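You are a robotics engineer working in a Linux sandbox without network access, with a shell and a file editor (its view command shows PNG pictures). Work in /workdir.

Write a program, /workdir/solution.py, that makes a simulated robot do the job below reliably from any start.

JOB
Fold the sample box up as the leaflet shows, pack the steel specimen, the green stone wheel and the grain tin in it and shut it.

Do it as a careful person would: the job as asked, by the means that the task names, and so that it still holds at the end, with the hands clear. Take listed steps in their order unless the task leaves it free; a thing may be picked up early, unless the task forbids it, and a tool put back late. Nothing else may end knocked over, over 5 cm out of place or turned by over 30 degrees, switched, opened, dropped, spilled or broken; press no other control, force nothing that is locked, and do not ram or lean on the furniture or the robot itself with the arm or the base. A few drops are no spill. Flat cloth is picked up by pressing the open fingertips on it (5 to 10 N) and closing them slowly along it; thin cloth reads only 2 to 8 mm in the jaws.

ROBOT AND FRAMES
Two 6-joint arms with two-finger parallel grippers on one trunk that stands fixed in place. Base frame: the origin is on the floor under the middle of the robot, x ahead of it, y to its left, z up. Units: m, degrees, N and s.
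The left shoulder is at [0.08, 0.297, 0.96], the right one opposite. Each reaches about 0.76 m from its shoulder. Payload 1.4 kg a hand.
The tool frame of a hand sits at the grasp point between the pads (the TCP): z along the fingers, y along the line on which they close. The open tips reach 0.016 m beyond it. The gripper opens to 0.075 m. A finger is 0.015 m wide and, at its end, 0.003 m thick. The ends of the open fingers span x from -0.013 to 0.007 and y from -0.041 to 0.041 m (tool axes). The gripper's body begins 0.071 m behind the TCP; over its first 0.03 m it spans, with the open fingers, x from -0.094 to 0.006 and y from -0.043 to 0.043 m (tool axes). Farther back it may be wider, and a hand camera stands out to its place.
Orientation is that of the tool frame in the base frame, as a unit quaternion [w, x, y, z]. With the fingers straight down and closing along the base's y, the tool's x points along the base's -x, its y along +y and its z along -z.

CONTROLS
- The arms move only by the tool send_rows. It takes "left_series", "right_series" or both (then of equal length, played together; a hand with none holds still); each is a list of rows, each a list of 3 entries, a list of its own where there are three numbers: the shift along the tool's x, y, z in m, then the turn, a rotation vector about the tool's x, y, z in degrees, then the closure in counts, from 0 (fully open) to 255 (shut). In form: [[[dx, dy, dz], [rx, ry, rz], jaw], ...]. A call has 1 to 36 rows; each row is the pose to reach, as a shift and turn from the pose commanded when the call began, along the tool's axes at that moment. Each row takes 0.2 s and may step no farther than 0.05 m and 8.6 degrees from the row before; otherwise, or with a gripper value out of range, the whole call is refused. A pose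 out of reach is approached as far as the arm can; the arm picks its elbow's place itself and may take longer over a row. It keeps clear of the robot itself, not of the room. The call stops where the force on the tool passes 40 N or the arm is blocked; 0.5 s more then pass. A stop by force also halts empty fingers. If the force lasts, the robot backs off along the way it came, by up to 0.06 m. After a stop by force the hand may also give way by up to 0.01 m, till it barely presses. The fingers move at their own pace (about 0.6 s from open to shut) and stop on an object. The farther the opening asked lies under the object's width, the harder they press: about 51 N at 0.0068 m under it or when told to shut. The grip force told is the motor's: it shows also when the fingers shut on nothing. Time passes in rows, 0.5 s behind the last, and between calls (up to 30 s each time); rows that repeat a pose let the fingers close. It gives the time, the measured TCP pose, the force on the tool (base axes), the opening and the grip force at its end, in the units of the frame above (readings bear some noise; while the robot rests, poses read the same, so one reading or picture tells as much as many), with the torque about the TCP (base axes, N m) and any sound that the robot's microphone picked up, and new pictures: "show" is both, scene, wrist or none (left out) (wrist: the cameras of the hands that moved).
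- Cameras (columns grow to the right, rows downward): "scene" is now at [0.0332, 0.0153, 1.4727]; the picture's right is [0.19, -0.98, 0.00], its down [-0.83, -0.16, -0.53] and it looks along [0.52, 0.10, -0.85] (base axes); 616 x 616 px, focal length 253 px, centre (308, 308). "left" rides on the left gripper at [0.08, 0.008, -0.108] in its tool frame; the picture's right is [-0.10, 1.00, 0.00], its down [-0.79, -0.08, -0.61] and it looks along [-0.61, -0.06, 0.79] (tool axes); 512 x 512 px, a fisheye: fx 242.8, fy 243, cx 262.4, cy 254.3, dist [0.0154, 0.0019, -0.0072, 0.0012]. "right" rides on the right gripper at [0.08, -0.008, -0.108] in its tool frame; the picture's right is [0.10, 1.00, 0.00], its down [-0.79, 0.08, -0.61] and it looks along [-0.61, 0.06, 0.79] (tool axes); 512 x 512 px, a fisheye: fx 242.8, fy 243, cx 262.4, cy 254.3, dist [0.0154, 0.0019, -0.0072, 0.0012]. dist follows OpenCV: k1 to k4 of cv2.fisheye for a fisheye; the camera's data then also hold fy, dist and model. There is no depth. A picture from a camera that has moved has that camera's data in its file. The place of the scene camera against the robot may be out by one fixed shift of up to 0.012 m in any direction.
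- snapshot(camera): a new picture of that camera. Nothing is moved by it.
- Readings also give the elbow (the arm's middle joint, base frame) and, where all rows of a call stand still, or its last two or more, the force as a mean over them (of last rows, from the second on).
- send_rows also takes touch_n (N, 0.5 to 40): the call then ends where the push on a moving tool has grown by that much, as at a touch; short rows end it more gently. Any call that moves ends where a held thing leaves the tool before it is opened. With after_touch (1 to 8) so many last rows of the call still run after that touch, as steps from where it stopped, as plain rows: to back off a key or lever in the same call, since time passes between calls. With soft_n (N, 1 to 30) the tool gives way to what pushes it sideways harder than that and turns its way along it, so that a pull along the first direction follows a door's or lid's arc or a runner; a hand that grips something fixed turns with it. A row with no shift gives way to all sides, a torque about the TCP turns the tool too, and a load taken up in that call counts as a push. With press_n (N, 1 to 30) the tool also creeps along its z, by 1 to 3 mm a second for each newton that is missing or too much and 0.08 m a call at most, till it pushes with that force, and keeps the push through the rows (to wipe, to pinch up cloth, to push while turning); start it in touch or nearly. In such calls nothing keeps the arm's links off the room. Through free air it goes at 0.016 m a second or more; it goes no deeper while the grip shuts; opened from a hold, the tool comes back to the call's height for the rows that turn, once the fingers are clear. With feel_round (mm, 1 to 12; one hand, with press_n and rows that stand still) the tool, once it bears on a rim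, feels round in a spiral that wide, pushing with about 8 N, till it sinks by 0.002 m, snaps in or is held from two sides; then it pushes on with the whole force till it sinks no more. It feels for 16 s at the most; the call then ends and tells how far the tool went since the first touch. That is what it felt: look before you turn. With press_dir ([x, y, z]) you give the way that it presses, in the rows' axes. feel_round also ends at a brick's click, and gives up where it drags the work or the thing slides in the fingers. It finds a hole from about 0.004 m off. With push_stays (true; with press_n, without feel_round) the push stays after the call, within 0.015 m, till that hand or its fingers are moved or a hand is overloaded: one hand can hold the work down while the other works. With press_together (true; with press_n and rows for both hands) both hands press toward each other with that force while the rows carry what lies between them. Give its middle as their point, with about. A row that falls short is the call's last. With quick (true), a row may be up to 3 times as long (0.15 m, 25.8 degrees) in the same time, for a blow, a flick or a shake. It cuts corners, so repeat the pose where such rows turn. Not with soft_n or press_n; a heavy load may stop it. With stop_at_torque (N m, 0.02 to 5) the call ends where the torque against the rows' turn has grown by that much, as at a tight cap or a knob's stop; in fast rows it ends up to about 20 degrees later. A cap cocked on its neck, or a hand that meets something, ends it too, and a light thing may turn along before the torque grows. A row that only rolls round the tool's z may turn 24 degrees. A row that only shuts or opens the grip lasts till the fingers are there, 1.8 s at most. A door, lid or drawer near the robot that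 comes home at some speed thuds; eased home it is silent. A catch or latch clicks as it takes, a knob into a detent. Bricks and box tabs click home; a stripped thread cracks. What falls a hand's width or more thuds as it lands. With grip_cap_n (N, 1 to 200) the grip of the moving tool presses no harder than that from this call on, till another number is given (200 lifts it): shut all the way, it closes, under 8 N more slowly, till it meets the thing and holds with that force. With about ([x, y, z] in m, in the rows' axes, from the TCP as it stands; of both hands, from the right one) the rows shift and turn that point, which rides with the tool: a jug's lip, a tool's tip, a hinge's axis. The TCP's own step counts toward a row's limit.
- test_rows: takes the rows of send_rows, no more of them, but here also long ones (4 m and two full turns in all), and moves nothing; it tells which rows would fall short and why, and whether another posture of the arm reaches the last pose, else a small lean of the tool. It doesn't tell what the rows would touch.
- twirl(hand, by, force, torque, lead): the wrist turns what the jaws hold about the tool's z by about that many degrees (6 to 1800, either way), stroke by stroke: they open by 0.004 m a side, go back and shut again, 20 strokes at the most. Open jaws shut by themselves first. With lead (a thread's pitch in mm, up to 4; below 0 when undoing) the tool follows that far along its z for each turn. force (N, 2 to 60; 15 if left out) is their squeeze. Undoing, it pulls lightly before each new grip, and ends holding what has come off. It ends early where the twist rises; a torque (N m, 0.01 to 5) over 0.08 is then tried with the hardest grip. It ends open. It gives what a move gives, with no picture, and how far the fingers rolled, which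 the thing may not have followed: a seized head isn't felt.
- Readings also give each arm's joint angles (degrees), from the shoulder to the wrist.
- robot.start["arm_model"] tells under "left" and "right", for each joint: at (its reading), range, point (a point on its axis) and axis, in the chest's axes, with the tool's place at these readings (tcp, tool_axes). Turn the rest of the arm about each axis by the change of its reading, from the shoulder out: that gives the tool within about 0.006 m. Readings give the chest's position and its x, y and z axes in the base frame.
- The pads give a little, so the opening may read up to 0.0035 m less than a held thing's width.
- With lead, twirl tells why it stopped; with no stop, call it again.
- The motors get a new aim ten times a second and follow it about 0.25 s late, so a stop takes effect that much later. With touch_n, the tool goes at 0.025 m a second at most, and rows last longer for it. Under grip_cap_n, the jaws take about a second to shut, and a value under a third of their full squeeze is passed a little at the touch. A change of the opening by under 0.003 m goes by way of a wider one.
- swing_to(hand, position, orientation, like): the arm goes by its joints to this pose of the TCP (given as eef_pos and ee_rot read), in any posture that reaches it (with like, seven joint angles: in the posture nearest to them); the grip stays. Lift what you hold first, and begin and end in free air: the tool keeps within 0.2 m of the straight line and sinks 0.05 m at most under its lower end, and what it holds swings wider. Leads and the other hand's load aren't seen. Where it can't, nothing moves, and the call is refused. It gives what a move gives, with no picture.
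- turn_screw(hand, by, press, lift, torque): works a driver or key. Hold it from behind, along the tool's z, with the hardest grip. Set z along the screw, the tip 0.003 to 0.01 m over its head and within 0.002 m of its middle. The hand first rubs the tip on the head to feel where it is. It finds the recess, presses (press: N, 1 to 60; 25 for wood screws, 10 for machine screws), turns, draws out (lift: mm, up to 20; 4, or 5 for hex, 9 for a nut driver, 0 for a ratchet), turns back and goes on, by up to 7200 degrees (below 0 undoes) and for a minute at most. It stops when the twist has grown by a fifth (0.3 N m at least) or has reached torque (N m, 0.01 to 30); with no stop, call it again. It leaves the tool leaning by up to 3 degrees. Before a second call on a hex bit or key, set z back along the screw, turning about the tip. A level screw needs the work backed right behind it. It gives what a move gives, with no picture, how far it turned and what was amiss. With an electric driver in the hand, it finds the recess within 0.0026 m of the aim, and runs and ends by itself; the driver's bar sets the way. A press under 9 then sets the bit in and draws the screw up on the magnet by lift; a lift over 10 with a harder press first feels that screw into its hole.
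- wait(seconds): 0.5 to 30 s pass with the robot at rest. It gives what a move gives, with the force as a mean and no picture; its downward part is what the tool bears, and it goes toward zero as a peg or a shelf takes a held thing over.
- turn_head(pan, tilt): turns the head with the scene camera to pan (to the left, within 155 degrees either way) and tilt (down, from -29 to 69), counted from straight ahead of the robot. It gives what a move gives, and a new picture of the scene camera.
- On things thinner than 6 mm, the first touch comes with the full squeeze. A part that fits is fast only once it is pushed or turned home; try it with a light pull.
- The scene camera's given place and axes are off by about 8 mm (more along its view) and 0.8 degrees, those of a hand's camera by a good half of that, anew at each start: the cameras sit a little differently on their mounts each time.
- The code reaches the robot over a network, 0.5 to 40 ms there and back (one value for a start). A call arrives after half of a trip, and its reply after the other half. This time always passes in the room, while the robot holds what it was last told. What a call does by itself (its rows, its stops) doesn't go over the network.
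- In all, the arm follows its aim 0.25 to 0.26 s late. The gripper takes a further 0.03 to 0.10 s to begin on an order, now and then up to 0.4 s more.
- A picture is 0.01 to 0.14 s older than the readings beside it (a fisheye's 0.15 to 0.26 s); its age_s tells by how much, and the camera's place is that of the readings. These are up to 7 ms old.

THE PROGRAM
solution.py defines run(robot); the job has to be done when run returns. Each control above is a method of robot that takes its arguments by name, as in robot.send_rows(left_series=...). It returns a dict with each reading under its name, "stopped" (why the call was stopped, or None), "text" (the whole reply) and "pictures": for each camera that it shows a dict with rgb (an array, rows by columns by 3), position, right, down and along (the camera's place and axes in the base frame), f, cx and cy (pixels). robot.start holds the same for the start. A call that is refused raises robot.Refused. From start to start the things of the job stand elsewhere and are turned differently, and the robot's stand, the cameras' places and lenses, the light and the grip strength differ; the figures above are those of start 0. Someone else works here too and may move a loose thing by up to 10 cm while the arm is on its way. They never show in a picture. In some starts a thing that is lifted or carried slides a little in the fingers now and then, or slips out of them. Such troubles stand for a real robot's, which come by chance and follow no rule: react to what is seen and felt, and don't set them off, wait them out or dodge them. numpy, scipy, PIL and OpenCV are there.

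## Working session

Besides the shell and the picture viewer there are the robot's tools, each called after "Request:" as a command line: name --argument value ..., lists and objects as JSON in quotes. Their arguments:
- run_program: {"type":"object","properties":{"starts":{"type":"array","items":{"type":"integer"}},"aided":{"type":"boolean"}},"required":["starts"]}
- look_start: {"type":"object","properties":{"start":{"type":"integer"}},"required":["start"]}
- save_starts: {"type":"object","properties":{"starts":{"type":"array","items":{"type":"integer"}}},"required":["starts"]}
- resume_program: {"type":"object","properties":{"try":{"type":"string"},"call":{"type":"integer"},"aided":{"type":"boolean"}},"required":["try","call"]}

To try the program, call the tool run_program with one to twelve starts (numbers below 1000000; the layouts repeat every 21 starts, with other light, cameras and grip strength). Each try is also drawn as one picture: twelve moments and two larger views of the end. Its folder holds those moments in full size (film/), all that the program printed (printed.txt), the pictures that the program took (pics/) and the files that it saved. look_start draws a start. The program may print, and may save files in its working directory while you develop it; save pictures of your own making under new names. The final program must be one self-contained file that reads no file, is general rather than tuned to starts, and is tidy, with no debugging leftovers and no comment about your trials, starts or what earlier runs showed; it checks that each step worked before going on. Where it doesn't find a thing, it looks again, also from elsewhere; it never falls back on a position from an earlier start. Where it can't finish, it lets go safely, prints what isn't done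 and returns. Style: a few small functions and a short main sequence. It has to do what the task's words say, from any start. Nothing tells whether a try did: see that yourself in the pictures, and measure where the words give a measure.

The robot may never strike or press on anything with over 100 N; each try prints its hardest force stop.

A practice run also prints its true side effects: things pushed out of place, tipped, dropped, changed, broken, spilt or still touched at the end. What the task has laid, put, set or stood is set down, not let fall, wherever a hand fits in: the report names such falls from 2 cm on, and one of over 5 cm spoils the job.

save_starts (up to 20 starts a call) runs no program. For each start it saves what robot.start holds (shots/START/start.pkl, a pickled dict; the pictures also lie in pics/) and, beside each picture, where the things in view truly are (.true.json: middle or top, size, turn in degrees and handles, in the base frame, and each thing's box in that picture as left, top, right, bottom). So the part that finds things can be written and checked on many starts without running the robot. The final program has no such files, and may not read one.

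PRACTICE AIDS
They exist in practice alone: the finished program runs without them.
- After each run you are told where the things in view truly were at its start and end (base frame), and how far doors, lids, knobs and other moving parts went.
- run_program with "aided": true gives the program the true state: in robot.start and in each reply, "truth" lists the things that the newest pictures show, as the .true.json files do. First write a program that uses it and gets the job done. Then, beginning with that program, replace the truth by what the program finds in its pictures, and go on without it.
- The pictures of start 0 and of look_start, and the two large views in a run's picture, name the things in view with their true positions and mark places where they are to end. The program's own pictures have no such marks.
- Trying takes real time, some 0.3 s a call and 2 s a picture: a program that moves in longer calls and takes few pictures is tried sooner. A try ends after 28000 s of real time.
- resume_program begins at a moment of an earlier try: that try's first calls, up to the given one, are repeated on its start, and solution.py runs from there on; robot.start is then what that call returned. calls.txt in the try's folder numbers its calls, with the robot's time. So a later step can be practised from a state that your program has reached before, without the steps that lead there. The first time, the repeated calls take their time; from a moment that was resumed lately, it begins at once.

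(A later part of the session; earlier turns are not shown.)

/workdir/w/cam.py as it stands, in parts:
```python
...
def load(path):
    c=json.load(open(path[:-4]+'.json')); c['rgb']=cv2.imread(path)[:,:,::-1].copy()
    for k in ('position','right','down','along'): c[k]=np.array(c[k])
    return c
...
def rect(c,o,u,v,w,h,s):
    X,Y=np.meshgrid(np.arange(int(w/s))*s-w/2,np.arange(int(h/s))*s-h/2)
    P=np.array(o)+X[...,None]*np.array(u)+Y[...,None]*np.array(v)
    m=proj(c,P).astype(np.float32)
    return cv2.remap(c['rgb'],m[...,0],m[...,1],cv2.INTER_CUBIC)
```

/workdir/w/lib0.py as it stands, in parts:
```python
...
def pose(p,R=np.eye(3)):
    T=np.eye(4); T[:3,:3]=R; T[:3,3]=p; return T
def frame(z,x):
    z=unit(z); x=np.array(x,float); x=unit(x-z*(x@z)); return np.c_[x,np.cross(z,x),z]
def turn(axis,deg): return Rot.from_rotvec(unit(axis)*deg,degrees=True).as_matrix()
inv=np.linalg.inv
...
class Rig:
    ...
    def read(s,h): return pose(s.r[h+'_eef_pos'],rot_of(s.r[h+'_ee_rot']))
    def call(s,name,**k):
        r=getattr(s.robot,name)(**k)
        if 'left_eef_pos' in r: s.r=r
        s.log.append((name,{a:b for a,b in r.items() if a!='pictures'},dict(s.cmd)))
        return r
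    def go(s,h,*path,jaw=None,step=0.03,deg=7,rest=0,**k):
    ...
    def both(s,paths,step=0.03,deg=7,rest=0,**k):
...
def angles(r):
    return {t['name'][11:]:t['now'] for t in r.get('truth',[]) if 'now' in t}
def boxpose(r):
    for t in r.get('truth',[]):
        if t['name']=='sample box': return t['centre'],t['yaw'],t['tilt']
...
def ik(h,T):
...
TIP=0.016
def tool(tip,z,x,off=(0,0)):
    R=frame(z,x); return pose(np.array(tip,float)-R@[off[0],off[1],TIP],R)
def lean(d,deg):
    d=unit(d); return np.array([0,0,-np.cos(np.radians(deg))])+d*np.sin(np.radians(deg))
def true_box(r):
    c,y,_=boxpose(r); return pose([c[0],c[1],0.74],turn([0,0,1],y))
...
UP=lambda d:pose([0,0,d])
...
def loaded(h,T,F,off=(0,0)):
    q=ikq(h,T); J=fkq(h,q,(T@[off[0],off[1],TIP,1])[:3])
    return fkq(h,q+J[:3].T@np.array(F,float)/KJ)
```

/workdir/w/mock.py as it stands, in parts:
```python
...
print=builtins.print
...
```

Request:
run_program --starts '[12]' --aided true

```text
start 12: the program crashed; ended at 15 s after 6 calls; force stops 0; side effects: none; picture: runs/014_start12/film.png
truly, at the start (base frame, m): sample box middle [0.43, 0.06, 0.741], turned -4.0 degrees; steel specimen middle [0.324, -0.35, 0.75], turned -97.0 degrees; sample box inside top [0.43, 0.062, 0.743], turned -4.0 degrees; green stone wheel middle [0.525, -0.265, 0.749], turned 171.0 degrees; grain tin middle [0.44, 0.485, 0.749], turned 126.0 degrees; sample box left front ear middle [0.317, -0.029, 0.741], turned to -0.0 degrees (shut 90.0, open 0.0); sample box inner wall middle [0.418, -0.089, 0.741], turned to 0.0 degrees (shut 90.0, open 0.0); sample box wall top middle [0.42, -0.063, 0.741], turned to -0.0 degrees (shut 90.0, open 0.0); sample box front wall middle [0.422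, -0.035, 0.741], turned to -0.0 degrees (shut 90.0, open 0.0); sample box left side middle [0.324, 0.068, 0.741], turned to -0.0 degrees (shut 90.0, open 0.0); sample box right front ear middle [0.528, -0.045, 0.741], turned to -0.0 degrees (shut 90.0, open 0.0); sample box left lid wing middle [0.349, 0.256, 0.741], turned to 0.0 degrees (shut 90.0, open 0.0); sample box lid flap middle [0.45, 0.332, 0.741], turned to 0.0 degrees (shut 90.0, open 0.0); sample box left back ear middle [0.331, 0.163, 0.741], turned to 0.0 degrees (shut 90.0, open 0.0); sample box right side middle [0.535, 0.052, 0.741], turned to -0.0 degrees (shut 90.0, open 0.0); sample box lid middle [0.443, 0.246, 0.741], turned to 0.0 degrees (shut 90.0, open 0.0)
truly, at the end (base frame, m): sample box middle [0.423, 0.031, 0.742], turned -5.0 degrees; steel specimen middle [0.324, -0.35, 0.75], turned -97.0 degrees; sample box inside top [0.423, 0.033, 0.743], turned -5.0 degrees; green stone wheel middle [0.525, -0.265, 0.749], turned 171.0 degrees; grain tin middle [0.44, 0.485, 0.749], turned 126.0 degrees; sample box lid flap middle [0.447, 0.303, 0.742], turned to 0.1 degrees (shut 90.0, open 0.0); sample box lid middle [0.439, 0.217, 0.741], turned to 0.0 degrees (shut 90.0, open 0.0); sample box left lid wing middle [0.345, 0.228, 0.742], turned to 0.1 degrees (shut 90.0, open 0.0); sample box back wall middle [0.431, 0.127, 0.742], turned to -0.1 degrees (shut 90.0, open 0.0); sample box left back ear middle [0.326, 0.135, 0.742], turned to 0.0 degrees (shut 90.0, open 0.0); sample box right lid wing middle [0.534, 0.212, 0.742], turned to 0.0 degrees (shut 90.0, open 0.0); sample box right back ear middle [0.536, 0.117, 0.742], turned to -0.0 degrees (shut 90.0, open 0.0); sample box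 left side middle [0.318, 0.041, 0.742], turned to 0.0 degrees (shut 90.0, open 0.0); sample box right side middle [0.528, 0.022, 0.742], turned to 0.0 degrees (shut 90.0, open 0.0); sample box front wall middle [0.415, -0.064, 0.742], turned to 0.0 degrees (shut 90.0, open 0.0); sample box left front ear middle [0.309, -0.056, 0.742], turned to 0.0 degrees (shut 90.0, open 0.0)
truly, parts that move: sample box left front ear turns from 90 (shut) to 0 (open) degrees: -0 at the start, -0 to -0 on the way, 0 at the end; sample box inner wall turns from 90 (shut) to 0 (open) degrees: 0 at the start, 0 to 0 on the way, 0 at the end; sample box wall top turns from 90 (shut) to 0 (open) degrees: -0 at the start, -0 to -0 on the way, -0 at the end; sample box front wall turns from 90 (shut) to 0 (open) degrees: -0 at the start, -0 to -0 on the way, 0 at the end; sample box left side turns from 90 (shut) to 0 (open) degrees: -0 at the start, -0 to -0 on the way, 0 at the end; sample box right front ear turns from 90 (shut) to 0 (open) degrees: -0 at the start, -0 to -0 on the way, -0 at the end; sample box left lid wing turns from 90 (shut) to 0 (open) degrees: 0 at the start, 0 to 0.1 on the way, 0.1 at the end; sample box lid flap turns from 90 (shut) to 0 (open) degrees: 0 at the start, 0 to 0.1 on the way, 0.1 at the end
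Traceback (most recent call last):
  File "solution.py", line 134, in run
    g.both({h:[E(0,push,-1)],'right':[HL(push-3)]},step=0.02); st(h,'push',off,*N)
    ~~~~~~^^^^^^^^^^^^^^^^^^^^^^^^^^^^^^^^^^^^^^^^^^^^^^^^^^^
  File "solution.py", line 57, in both
    if r['stopped'] or short: print('!!',r['stopped'],short); raise RuntimeError(short)
                                                              ^^^^^^^^^^^^^^^^^^^^^^^^^
RuntimeError: []
```

```bash
cd /workdir; cat runs/014*/out.txt; cat runs/014*/calls.txt; cat w/e6.py | head -60; cat runs/013*/out.txt
```

```text
!! stopped in row 4 (right hand): the arm was blocked (hand on something outside); the commanded pose is now the measured one []
hold     [-16.2 163.   10.9] F [0.3, 0.3, -0.4] [] ([0.43, 0.06, 0.742], -4.0) stopped in row 4 (right hand): the arm was blocked (hand on something outside); the commanded pose is now the measured one
!! stopped in row 5 (right hand): the arm was blocked (hand on something outside); the commanded pose is now the measured one []
1 3.7 s send_rows
2 5.5 s send_rows
3 7.3 s send_rows
4 9.6 s send_rows
5 12.9 s send_rows
6 15.0 s send_rows
def run(robot):
    g=Rig(robot); B=true_box(g.r); RB=B[:3,:3]
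    def st(h,tag,off,*names):
        a=angles(g.r); Bn=true_box(g.r); w=g.r[h+'_width']/2; f=lambda T,o:(((inv(Bn)@T)@[0,o,TIP,1])[:3]*1000).round(1)
        print(f'{tag:8s}',f(g.read(h),-w),f(g.read(h),w),'F',g.r[h+'_ft_force'],g.r[h+'_grip_force'],[a.get(n) for n in names],boxpose(g.r)[:2],g.r['stopped'] or '')
    h='left'; N=('lid flap','lid','back wall'); y0=0.2524
    def P(al,w,F=0,z=0.003,ya=0.225):
        R=frame(lean([0,1,0],al),[-1,0,0]); off=(0,-w/2)
        return loaded(h,B@tool([-0.02,ya,z],R[:,2],R[:,0],off=off),[0,0,-F],off)
    g.go(h,P(-3,0.075,z=0.1),P(-3,0.075,z=0.015),jaw=0)
    g.go(h,P(-3,0.075),P(-3,0.075,8),step=0.015,show='both'); st(h,'down',0,*N)
    g.go(h,P(-3,0.068,8),jaw=255,grip_cap_n=5,rest=2); st(h,'shut',0,*N)
    w=g.r[h+'_width']
    for al in (4,10,16):
        g.go(h,P(al,w,8),deg=4); st(h,f'roll{al}',0,*N); w=g.r[h+'_width']
    g.call('snapshot',camera=h)
    g.go(h,P(16,w+0.01,0),jaw=0,grip_cap_n=200); st(h,'open',0,*N)
    g.go(h,P(10,0.075,z=0.06)); st(h,'up',0,*N)
    H=true_box(g.r)@tool([-0.02,0.10,0.003],lean([0,1,0],35),[-1,0,0])
    g.go('right',UP(0.1)@H,UP(0.02)@H,jaw=255)
    g.go('right',H,loaded('right',H,[0,0,-9]),step=0.02); st('right','hold',(0,0))
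    R=frame(lean([0,-1,0],30),[-1,0,0]); s=np.sign(-R[1,1]); off=(0,-s*0.0375)
    def W(x,z,fx=0,fz=0): return loaded(h,true_box(g.r)@tool([-0.02,x,z],R[:,2],R[:,0],off=off),RB@[0,-fx,fz],off)
    g.go(h,W(0.31,0.05),W(0.305,0.02),W(0.302,0.001,0,-2),W(0.285,0.001,1,-1),step=0.01); st(h,'under',off,*N)
    g.go(h,*[W(y0+0.035*np.cos(a),0.035*np.sin(a)-0.003,2,2) for a in np.radians([10,20,30,40])],step=0.01); st(h,'arc',off,*N)
    g.go(h,W(0.305,0.012),step=0.02); st(h,'back',off,*N)
    for y in (y0+0.016,y0,y0-0.010,y0-0.018,y0-0.026,y0-0.034):
        g.go(h,W(y,0.024 if y>y0-0.02 else 0.02,1.5,0),step=0.01,rest=3); st(h,'in',off,*N); print('     ',g.r.get('left_mean force'))
        g.go(h,W(0.295,0.02),step=0.02); st(h,'back',off,*N)
    for k in range(2):
        g.call('wait',seconds=3); st(h,'wait',off,*N)
    g.call('snapshot',camera=h)
    pickle.dump(g.log,open('log.pkl','wb'))
hold     [-19.6  55.9   3.6] F [0.2, -0.5, 11.7] [] ([0.43, 0.06, 0.741], -4.0) 
push     [-18.6 287.5   2.1] F [-1.0, 7.2, 0.1] [-0.0, -0.1, 0.1] ([0.43, 0.06, 0.741], -4.0) 
lift     [-18.8 287.5   7.2] F [0.7, 8.3, -0.9] [-0.0, 0.7, 0.5] ([0.43, 0.06, 0.741], -4.0) 
off      [-18.5 298.2   7.2] F [-0.9, -0.1, 0.7] [0.0, -0.0, 0.1] ([0.43, 0.06, 0.741], -4.0) 
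push     [-18.3 287.6   2.4] F [-0.6, 7.6, 0.5] [-0.0, -0.1, 0.1] ([0.43, 0.06, 0.741], -4.0) 
lift     [-19.  287.4  10.8] F [1.2, 7.9, -0.6] [0.1, 1.5, 0.7] ([0.43, 0.06, 0.741], -4.0) 
off      [-21.3 294.8  12.5] F [-1.2, -1.2, 0.3] [0.8, -0.1, 0.1] ([0.43, 0.063, 0.741], -4.0) 
under    [-17.9 289.    2.2] F [1.7, 3.6, 0.3] [0.4, -0.1, 0.1] ([0.43, 0.063, 0.741], -4.0) 
arc      [-18.1 287.5  19.7] F [1.1, 4.4, -0.7] [0.4, 2.8, 2.2] ([0.43, 0.063, 0.741], -4.0) 
back     [-19.3 303.9  13.7] F [0.4, -0.4, 0.4] [0.4, 0.0, 0.1] ([0.43, 0.063, 0.741], -4.0) 
```

View /workdir/runs/014_start12/film.png

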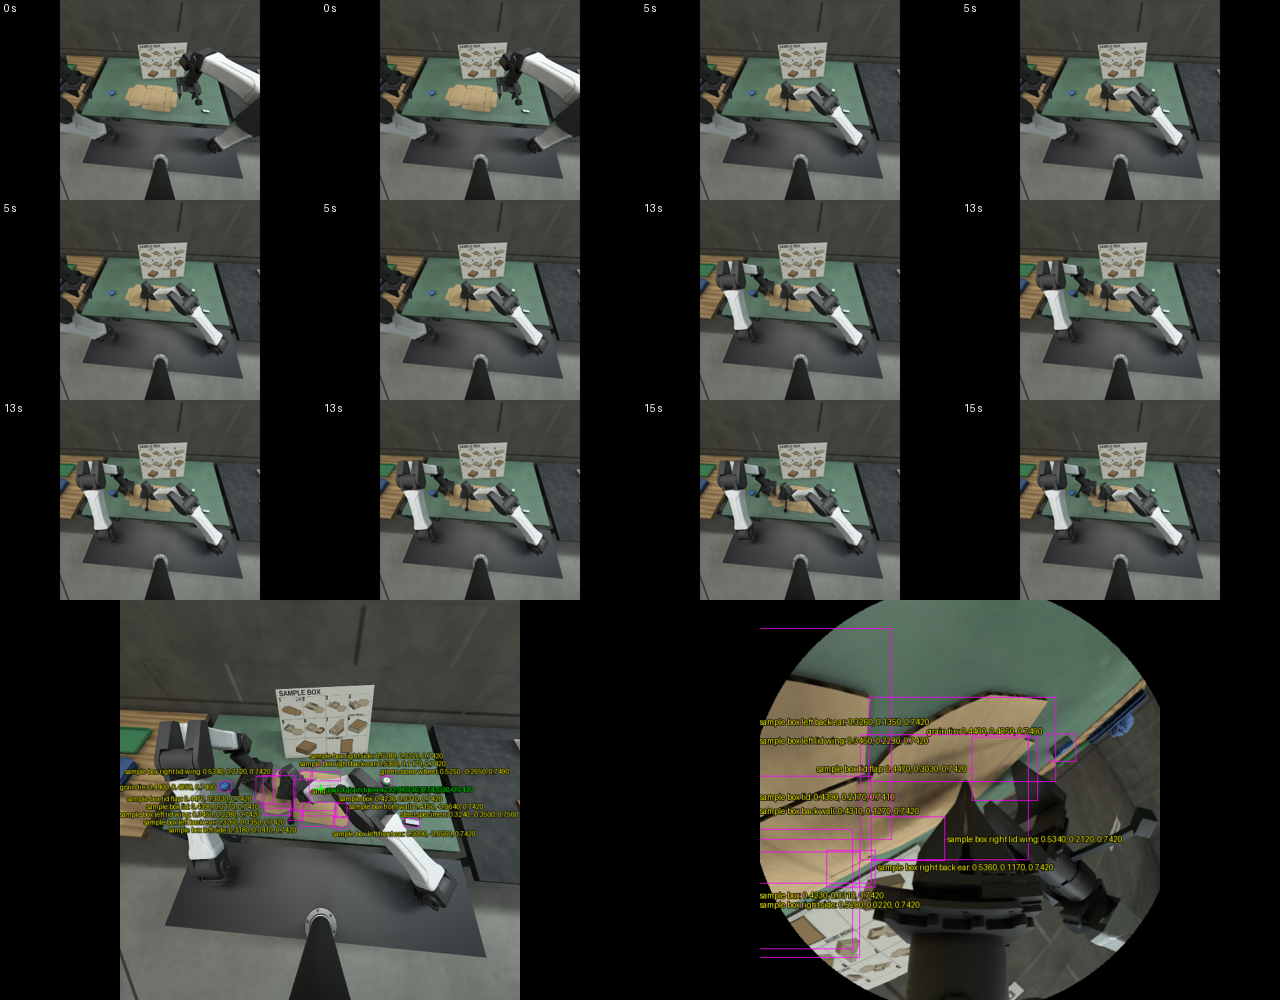

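```bash
cd /workdir; cat w/mock.py; cat w/cam.py; cat w/mont.py; cat w/truth.py; ls shots/12 shots/12/pics; python3 - <<'E'
import json,glob
d=json.load(open(sorted(glob.glob('shots/12/pics/*scene.true.json'))[0]))
for t in (d if isinstance(d,list) else d.get('things',d))[:6]: print(t)
E
```

```text
"""offline dry run: perfect arms, reach and clearance checks"""
import sys,pickle,runpy,os,builtins
sys.path.insert(0,'/workdir/w')
from lib0 import *
from truth import truth
print=builtins.print
def balls(h,T,w=0.075):
    q=ikq(h,T); F=[]; A=pose([0.06,SH[h],0.96])
    for off,ax,a in zip(([0,0,0],[0.02,0,0],[0,0,0.264],[0.245,0,0.06],[0.074,0,0],[0,0,0]),([0,0,1],[0,1,0],[0,1,0],[0,1,0],[0,0,1],[1,0,0]),q-[0,0,np.pi/2,0,0,0]):
        A=A@pose(off,Rot.from_rotvec(np.array(ax)*a).as_matrix()); F.append(A)
    S=[]
    def add(A,p,r): S.append(np.r_[(A@[*p,1])[:3],r])
    for s in np.linspace(0.1,0.264,5): add(F[1],[0,0,s],0.045)
    for s in np.linspace(0.03,0.245,8): add(F[2],[s,0,0.06],0.036)
    for y in (-0.02,0.02): add(F[3],[0,y,0],0.036)
    add(F[3],[0.03,0,0.05],0.03)
    for z in (0.045,0.075): add(F[3],[0.074,0,z],0.036)
    for z in (-0.185,-0.155,-0.125): add(T,[-0.044,0,z],0.033)
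    for x in (-0.078,-0.044,-0.01):
        for y in (-0.028,0,0.028): add(T,[x,y,-0.086],0.021)
    for s in (-1,1):
        add(T,[0,s*(w/2+0.002),0.01],0.006); add(T,[-0.005,s*(w/2+0.004),-0.008],0.011); add(T,[-0.01,s*(w/2+0.007),-0.03],0.015)
        add(T,[-0.008,s*(w/2+0.01),-0.058],0.016); add(T,[-0.04,s*(w/2+0.006),-0.055],0.018)
    for s in (0.3,0.55,0.8): add(T,np.array([-0.02,0,-0.16])*(1-s)+s*np.array([0.088,0,-0.118]),0.009)
    add(T,[0.088,0,-0.118],0.022)
    return np.array(S)
def clearance(TL,TR,wl=0.075,wr=0.075):
    a,b=balls('left',TL,wl),balls('right',TR,wr)
    d=np.linalg.norm(a[:,None,:3]-b[None,:,:3],axis=2)-a[:,None,3]-b[None,:,3]
    i,j=np.unravel_index(d.argmin(),d.shape); return d.min(),i,j
class Mock:
    class Refused(Exception): pass
    def __init__(s,n):
        s.start=pickle.load(open(f'/workdir/shots/{n}/start.pkl','rb')); s.start['truth']=list(truth(n).values())
        for t in s.start['truth']:
            if 'now' in t: t['now']=20
        s.T={h:pose(s.start[h+'_eef_pos'],rot_of(s.start[h+'_ee_rot'])) for h in HANDS}; s.w={h:0.075 for h in HANDS}; s.t=0; s.n=0
    def reply(s):
        r=dict(s.start); r['t']=s.t; s.n+=1
        for h in HANDS:
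            q=Rot.from_matrix(s.T[h][:3,:3]).as_quat(); r[h+'_eef_pos']=list(s.T[h][:3,3]); r[h+'_ee_rot']=[q[3],*q[:3]]; r[h+'_width']=s.w[h]
        return r
    def send_rows(s,left_series=None,right_series=None,**k):
        S={h:x for h,x in (('left',left_series),('right',right_series)) if x}; T0=dict(s.T); worst={h:(999,) for h in S}; cl=(9,)
        n=len(next(iter(S.values()))); assert n<=36
        for i in range(n):
            for h in S:
                p,rv,j=S[h][i]; T=T0[h]@pose(p,Rot.from_rotvec(rv,degrees=True).as_matrix()); d,a=gap(T,s.T[h]); assert d<=0.05 and a<=8.6 or k.get('quick'),(d,a)
                s.T[h]=T; s.w[h]=0.075*(1-j/255); m=ik(h,T)[:2]
                if m[0]<worst[h][0]: worst[h]=(m[0],i,m[1])
            c=clearance(s.T['left'],s.T['right'],s.w['left'],s.w['right'])
            if c[0]<cl[0]: cl=(*c,i)
        s.t+=0.2*n+0.5
        for h in S:
            if worst[h][0]<8: print('call',s.n+1,h,'margin',worst[h])
        if cl[0]<0.015: print('call',s.n+1,'clearance',np.round(cl,3))
        return s.reply()
    def wait(s,seconds): s.t+=seconds; return s.reply()
    def snapshot(s,camera): return s.reply()
if __name__=='__main__':
    os.chdir('/tmp'); m=Mock(int(sys.argv[1])); runpy.run_path('/workdir/solution.py')['run'](m); print('mock time',m.t,'calls',m.n)
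import numpy as np, cv2, json
def load(path):
    c=json.load(open(path[:-4]+'.json')); c['rgb']=cv2.imread(path)[:,:,::-1].copy()
    for k in ('position','right','down','along'): c[k]=np.array(c[k])
    return c
def proj_cam(c,P):
    if c.get('model')=='fisheye':
        r=np.hypot(P[...,0],P[...,1])+1e-12; t=np.arctan2(r,P[...,2]); k=c['dist']; t2=t*t
        td=t*(1+t2*(k[0]+t2*(k[1]+t2*(k[2]+t2*k[3]))))
        return np.stack([c['f']*td*P[...,0]/r+c['cx'],c['fy']*td*P[...,1]/r+c['cy']],-1)
    return np.stack([c['f']*P[...,0]/P[...,2]+c['cx'],c['f']*P[...,1]/P[...,2]+c['cy']],-1)
def proj(c,P):
    R=np.c_[c['right'],c['down'],c['along']]
    return proj_cam(c,(P-c['position'])@R)
def rect(c,o,u,v,w,h,s):
    X,Y=np.meshgrid(np.arange(int(w/s))*s-w/2,np.arange(int(h/s))*s-h/2)
    P=np.array(o)+X[...,None]*np.array(u)+Y[...,None]*np.array(v)
    m=proj(c,P).astype(np.float32)
    return cv2.remap(c['rgb'],m[...,0],m[...,1],cv2.INTER_CUBIC)
import sys,glob
from PIL import Image, ImageDraw
def mont(files,out='/workdir/w/a.png',cols=3,size=512,crop=None):
    rows=(len(files)+cols-1)//cols
    im=Image.new('RGB',(cols*size,rows*size))
    for i,f in enumerate(files):
        a=Image.open(f)
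        if 'scene' in f and crop: a=a.crop(crop)
        a=a.resize((size,size),Image.LANCZOS)
        if 'left' in f or 'right' in f: a=a.rotate(180)
        ImageDraw.Draw(a).text((4,4),f.split('/')[-1],fill=(255,255,0))
        im.paste(a,((i%cols)*size,(i//cols)*size))
    im.save(out)
if __name__=='__main__':
    run=sorted(glob.glob('/workdir/runs/%s*'%sys.argv[1]))[-1]
    fs=sorted(glob.glob(run+'/pics/*.png'))
    fs=[f for f in fs if '/000_' not in f]
    kw=dict(a.split('=') for a in sys.argv[2:])
    if 'cam' in kw: fs=[f for f in fs if any(c in f for c in kw['cam'].split(','))]
    if 'sel' in kw: fs=eval('fs[%s]'%kw['sel'])
    print([f.split('/')[-1][:-4] for f in fs])
    mont(fs,cols=int(kw.get('cols',3)),size=int(kw.get('size',512)),crop=eval(kw.get('crop','(170,130,450,410)')))
import json,pickle,glob,numpy as np
def truth(s):
    d={}
    for c in ['scene','left','right']:
        for t in json.load(open(f'/workdir/shots/{s}/pics/000_{c}.true.json'))['things']:
            t.pop('box',None); d[t['name']]=t
    return d
if __name__=='__main__':
    from collections import defaultdict
    P=defaultdict(list)
    for s in range(20):
        d=truth(s)
        b=d['sample box']
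        st=pickle.load(open(f'/workdir/shots/{s}/start.pkl','rb'))
        print(s,b['centre'],b['size'],b['yaw'],[ (d[k]['centre'],d[k]['size'],d[k]['yaw']) if k in d else None for k in ['steel specimen','green stone wheel','grain tin']], st['chest position'], [k for k in d if not k.startswith('sample box') and k not in ['steel specimen','green stone wheel','grain tin']])
        y=np.radians(b['yaw']);R=np.array([[np.cos(y),-np.sin(y),0],[np.sin(y),np.cos(y),0],[0,0,1]])
        for k,t in d.items():
            if 'pivot' in t:
                P[k].append(np.r_[R.T@(np.array(t['centre'])-b['centre']),R.T@(np.array(t['pivot'])-b['centre']),R.T@t['axis'],R.T@(np.array(t.get('handles',[b['centre']])[0])-b['centre']),np.array(t['shut_open'])/1000])
    np.set_printoptions(suppress=True,precision=1,linewidth=200)
    for k,v in P.items():
        v=np.array(v)*1000; print(f'{k:32s}',len(v),v.mean(0),v.std(0)[:6].max().round(1))
shots/12:
pics
start.pkl

shots/12/pics:
000_left.json
000_left.png
000_left.true.json
000_right.json
000_right.png
000_right.true.json
000_scene.json
000_scene.png
000_scene.true.json
{'name': 'sample box', 'centre': [0.43, 0.06, 0.741], 'size': [0.163, 0.143, 0.003], 'yaw': -4.0, 'tilt': 0, 'foot_top_z': [0.74, 0.743], 'box': [272, 275, 328, 329]}
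{'name': 'steel specimen', 'centre': [0.324, -0.35, 0.75], 'size': [0.055, 0.02, 0.02], 'yaw': -97.0, 'tilt': 0, 'foot_top_z': [0.74, 0.76], 'box': [437, 337, 461, 349]}
{'name': 'sample box inside', 'top': [0.43, 0.062, 0.743], 'size': [0.136, 0.106], 'yaw': -4.0}
{'name': 'green stone wheel', 'centre': [0.525, -0.265, 0.749], 'size': [0.05, 0.05, 0.018], 'yaw': 171.0, 'tilt': 0, 'foot_top_z': [0.74, 0.758]}
{'name': 'grain tin', 'centre': [0.44, 0.485, 0.749], 'size': [0.048, 0.048, 0.019], 'yaw': 126.0, 'tilt': 0, 'foot_top_z': [0.74, 0.759], 'box': [152, 279, 171, 295]}
{'name': 'sample box left front ear', 'centre': [0.317, -0.029, 0.741], 'handles': [[0.325, -0.053, 0.741]], 'moves': 'turns', 'axis': [-1.0, 0.07, 0.0], 'pivot': [0.319, 0.0, 0.741], 'now': -0.0, 'shut_open': [90.0, 0.0], 'box': [318, 330, 341, 346]}
```

```bash
cd /workdir; cat >> w/lib0.py <<'E'
# panel: parent, hinge point, outward direction (flat blank, box frame)
PAN={'right side':(None,(0.0815,0),(1,0)),'left side':(None,(-0.0815,0),(-1,0)),
 'right front ear':('right side',(0.106,-0.068),(0,-1)),'left front ear':('left side',(-0.106,-0.068),(0,-1)),
 'right back ear':('right side',(0.106,0.068),(0,1)),'left back ear':('left side',(-0.106,0.068),(0,1)),
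 'front wall':(None,(0,-0.0715),(0,-1)),'wall top':('front wall',(0,-0.1197),(0,-1)),'inner wall':('wall top',(0,-0.1264),(0,-1)),
 'back wall':(None,(0,0.0715),(0,1)),'lid':('back wall',(0,0.1195),(0,1)),'lid flap':('lid',(0,0.2524),(0,1)),
 'right lid wing':('lid',(0.077,0.186),(1,0)),'left lid wing':('lid',(-0.077,0.186),(-1,0))}
def flat(n):
    _,p,v=PAN[n]; return pose([*p,0.0015],np.c_[np.cross([*v,0],[0,0,1]),[*v,0],[0,0,1]])
def hinge(n,a):
    """frame of panel n in the box frame: x along the hinge, y outward, z the inner face's normal"""
    par=PAN[n][0]; P=hinge(par,a)@inv(flat(par)) if par else np.eye(4)
    return P@flat(n)@pose([0,0,0],turn([1,0,0],a.get(n,0)))
def pinch(H,u,v,beta,flip,tilt=0):
    b=np.radians(beta); z=np.array([np.sin(b),-np.cos(b),0]); y=np.array([0,0,1.])*flip
    R=turn([1,0,0],tilt)@np.c_[np.cross(y,z),y,z]
    return H@pose(np.array([u,v,0])-TIP*R[:,2],R)
def counts(w): return int(round(255*(1-w/0.075)))
E
cat > w/e7.py <<'E'
def run(robot):
    g=Rig(robot); B=true_box(g.r); RB=B[:3,:3]
    def st(h,tag,off,*names):
        a=angles(g.r); Bn=true_box(g.r); f=lambda T:(((inv(Bn)@T)@[off[0],off[1],TIP,1])[:3]*1000).round(1)
        print(f'{tag:8s}',f(g.read(h)),'F',g.r[h+'_ft_force'],g.r[h+'_ft_torque'],g.r[h+'_width'],[a.get(n) for n in names],boxpose(g.r),g.r['stopped'] or '')
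    H=B@tool([-0.03,0.03,0.003],lean([0.6,1,0],35),[-1,-0.5,0])
    g.go('right',UP(0.08)@H,UP(0.02)@H,jaw=255)
    HL=lambda f:loaded('right',H,RB@[0,f,-9])
    g.go('right',H,HL(0),step=0.02,show='scene'); st('right','hold',(0,0))
    h='left'; N=('lid flap','lid','back wall')
    R=frame(lean([0,-1,0],15),[-1,0,0]); s=np.sign(-R[1,1]); off=(0,-s*0.0375)
    def W(x,z,fx=0,fz=0): return loaded(h,true_box(g.r)@tool([-0.02,x,z],R[:,2],R[:,0],off=off),RB@[0,-fx,fz],off)
    g.go(h,UP(0.1)@W(0.305,0),jaw=0)
    y0=0.0715; L=0.2195
    def E(th,n,t):
        c,s=np.cos(np.radians(th)),np.sin(np.radians(th)); return W(y0+L*c,0.001+L*s,n*c+t*s,-n*s+t*c)
    g.go(h,W(0.305,0.02),W(0.302,0.001,0,-2),W(0.29,0.001,2,-1.5),step=0.01)
    g.both({h:[E(0,5,-1)],'right':[HL(2.5)]},step=0.02); st(h,'push',off,*N)
    g.go(h,*[E(t,5,1) for t in (3,8,15,22)],step=0.03); st(h,'lift',off,*N)
    g.go(h,*[E(t,5,1) for t in (30,38,45)],step=0.03); st(h,'lift',off,*N)
    g.both({h:[E(45,-8,0)],'right':[HL(0)]}); st(h,'off',off,*N)
    g.go(h,W(0.33,0.17),show='both'); st(h,'off',off,*N)
    g.call('wait',seconds=3); st(h,'wait',off,*N)
    g.go('right',H,UP(0.08)@H,pose([0.3,-0.3,0.95],H[:3,:3]),show='scene'); st(h,'free',off,*N)
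    a=angles(g.r); B=true_box(g.r)
    if a['back wall']<3: return
    def P(a,v=0.018,tilt=0,B=None): return pinch((true_box(g.r) if B is None else B)@hinge('lid flap',a),-0.02,v,20,FL,tilt)
    FL=max((1,-1),key=lambda f:ik(h,pinch(B@hinge('lid flap',a),-0.02,0.018,20,f))[0])
    tl=max(0,40-sum(a[n] for n in N))
    g.go(h,P(a,0.07,tl),jaw=counts(0.04)); g.go(h,P(a,0.018,tl),step=0.02,show='both'); st(h,'at',(0,0),*N)
    B=true_box(g.r)
    g.go(h,P(a,0.018,tl),jaw=255,rest=3); st(h,'pinch',(0,0),*N)
    g.go(h,UP(-0.004)@P({'lid flap':40},B=B),step=0.02,show='both'); st(h,'down',(0,0),*N)
    for th in (40,70,100,125):
        g.go(h,*[UP(-0.004)@P({'lid flap':t},B=B) for t in np.linspace(angles(g.r)['lid flap'],th,6)[1:]],jaw=255); st(h,f'rot{th}',(0,0),*N)
        g.go(h,g.cmd[h],jaw=counts(0.04),rest=2,show='both'); st(h,'open',(0,0),*N)
        g.call('wait',seconds=2); st(h,'wait',(0,0),*N)
        g.go(h,g.cmd[h],jaw=255,rest=3)
    g.go(h,g.cmd[h],jaw=counts(0.04),rest=2)
    g.go(h,P({'lid flap':120},0.08,B=B),show='both'); st(h,'out',(0,0),*N)
    g.call('wait',seconds=10); st(h,'wait',(0,0),*N)
    pickle.dump(g.log,open('log.pkl','wb'))
E
cat w/lib0.py w/e7.py > solution.py; sed -i "s/if 'now' in t: t\['now'\]=20/if 'now' in t: t['now']=8/" w/mock.py; python3 w/mock.py 12
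```

```text
call 3 left margin (np.float64(7.426480475467386), 0, array([30.4,  6.7, 93.2, 80.6, -0.8, 30.7]))
call 9 left margin (np.float64(6.804170676873682), 2, array([ 13.3,  38.1,  65.3,  81.2, -14.3,  17.8]))Traceback (most recent call last):
  File "/workdir/w/mock.py", line 61, in <module>
    os.chdir('/tmp'); m=Mock(int(sys.argv[1])); runpy.run_path('/workdir/solution.py')['run'](m); print('mock time',m.t,'calls',m.n)
                                                ~~~~~~~~~~~~~~~~~~~~~~~~~~~~~~~~~~~~~~~~~~~~~^^^
  File "/workdir/solution.py", line 159, in run
    if a['back wall']<3: return
       ~^^^^^^^^^^^^^
KeyError: 'back wall'
```

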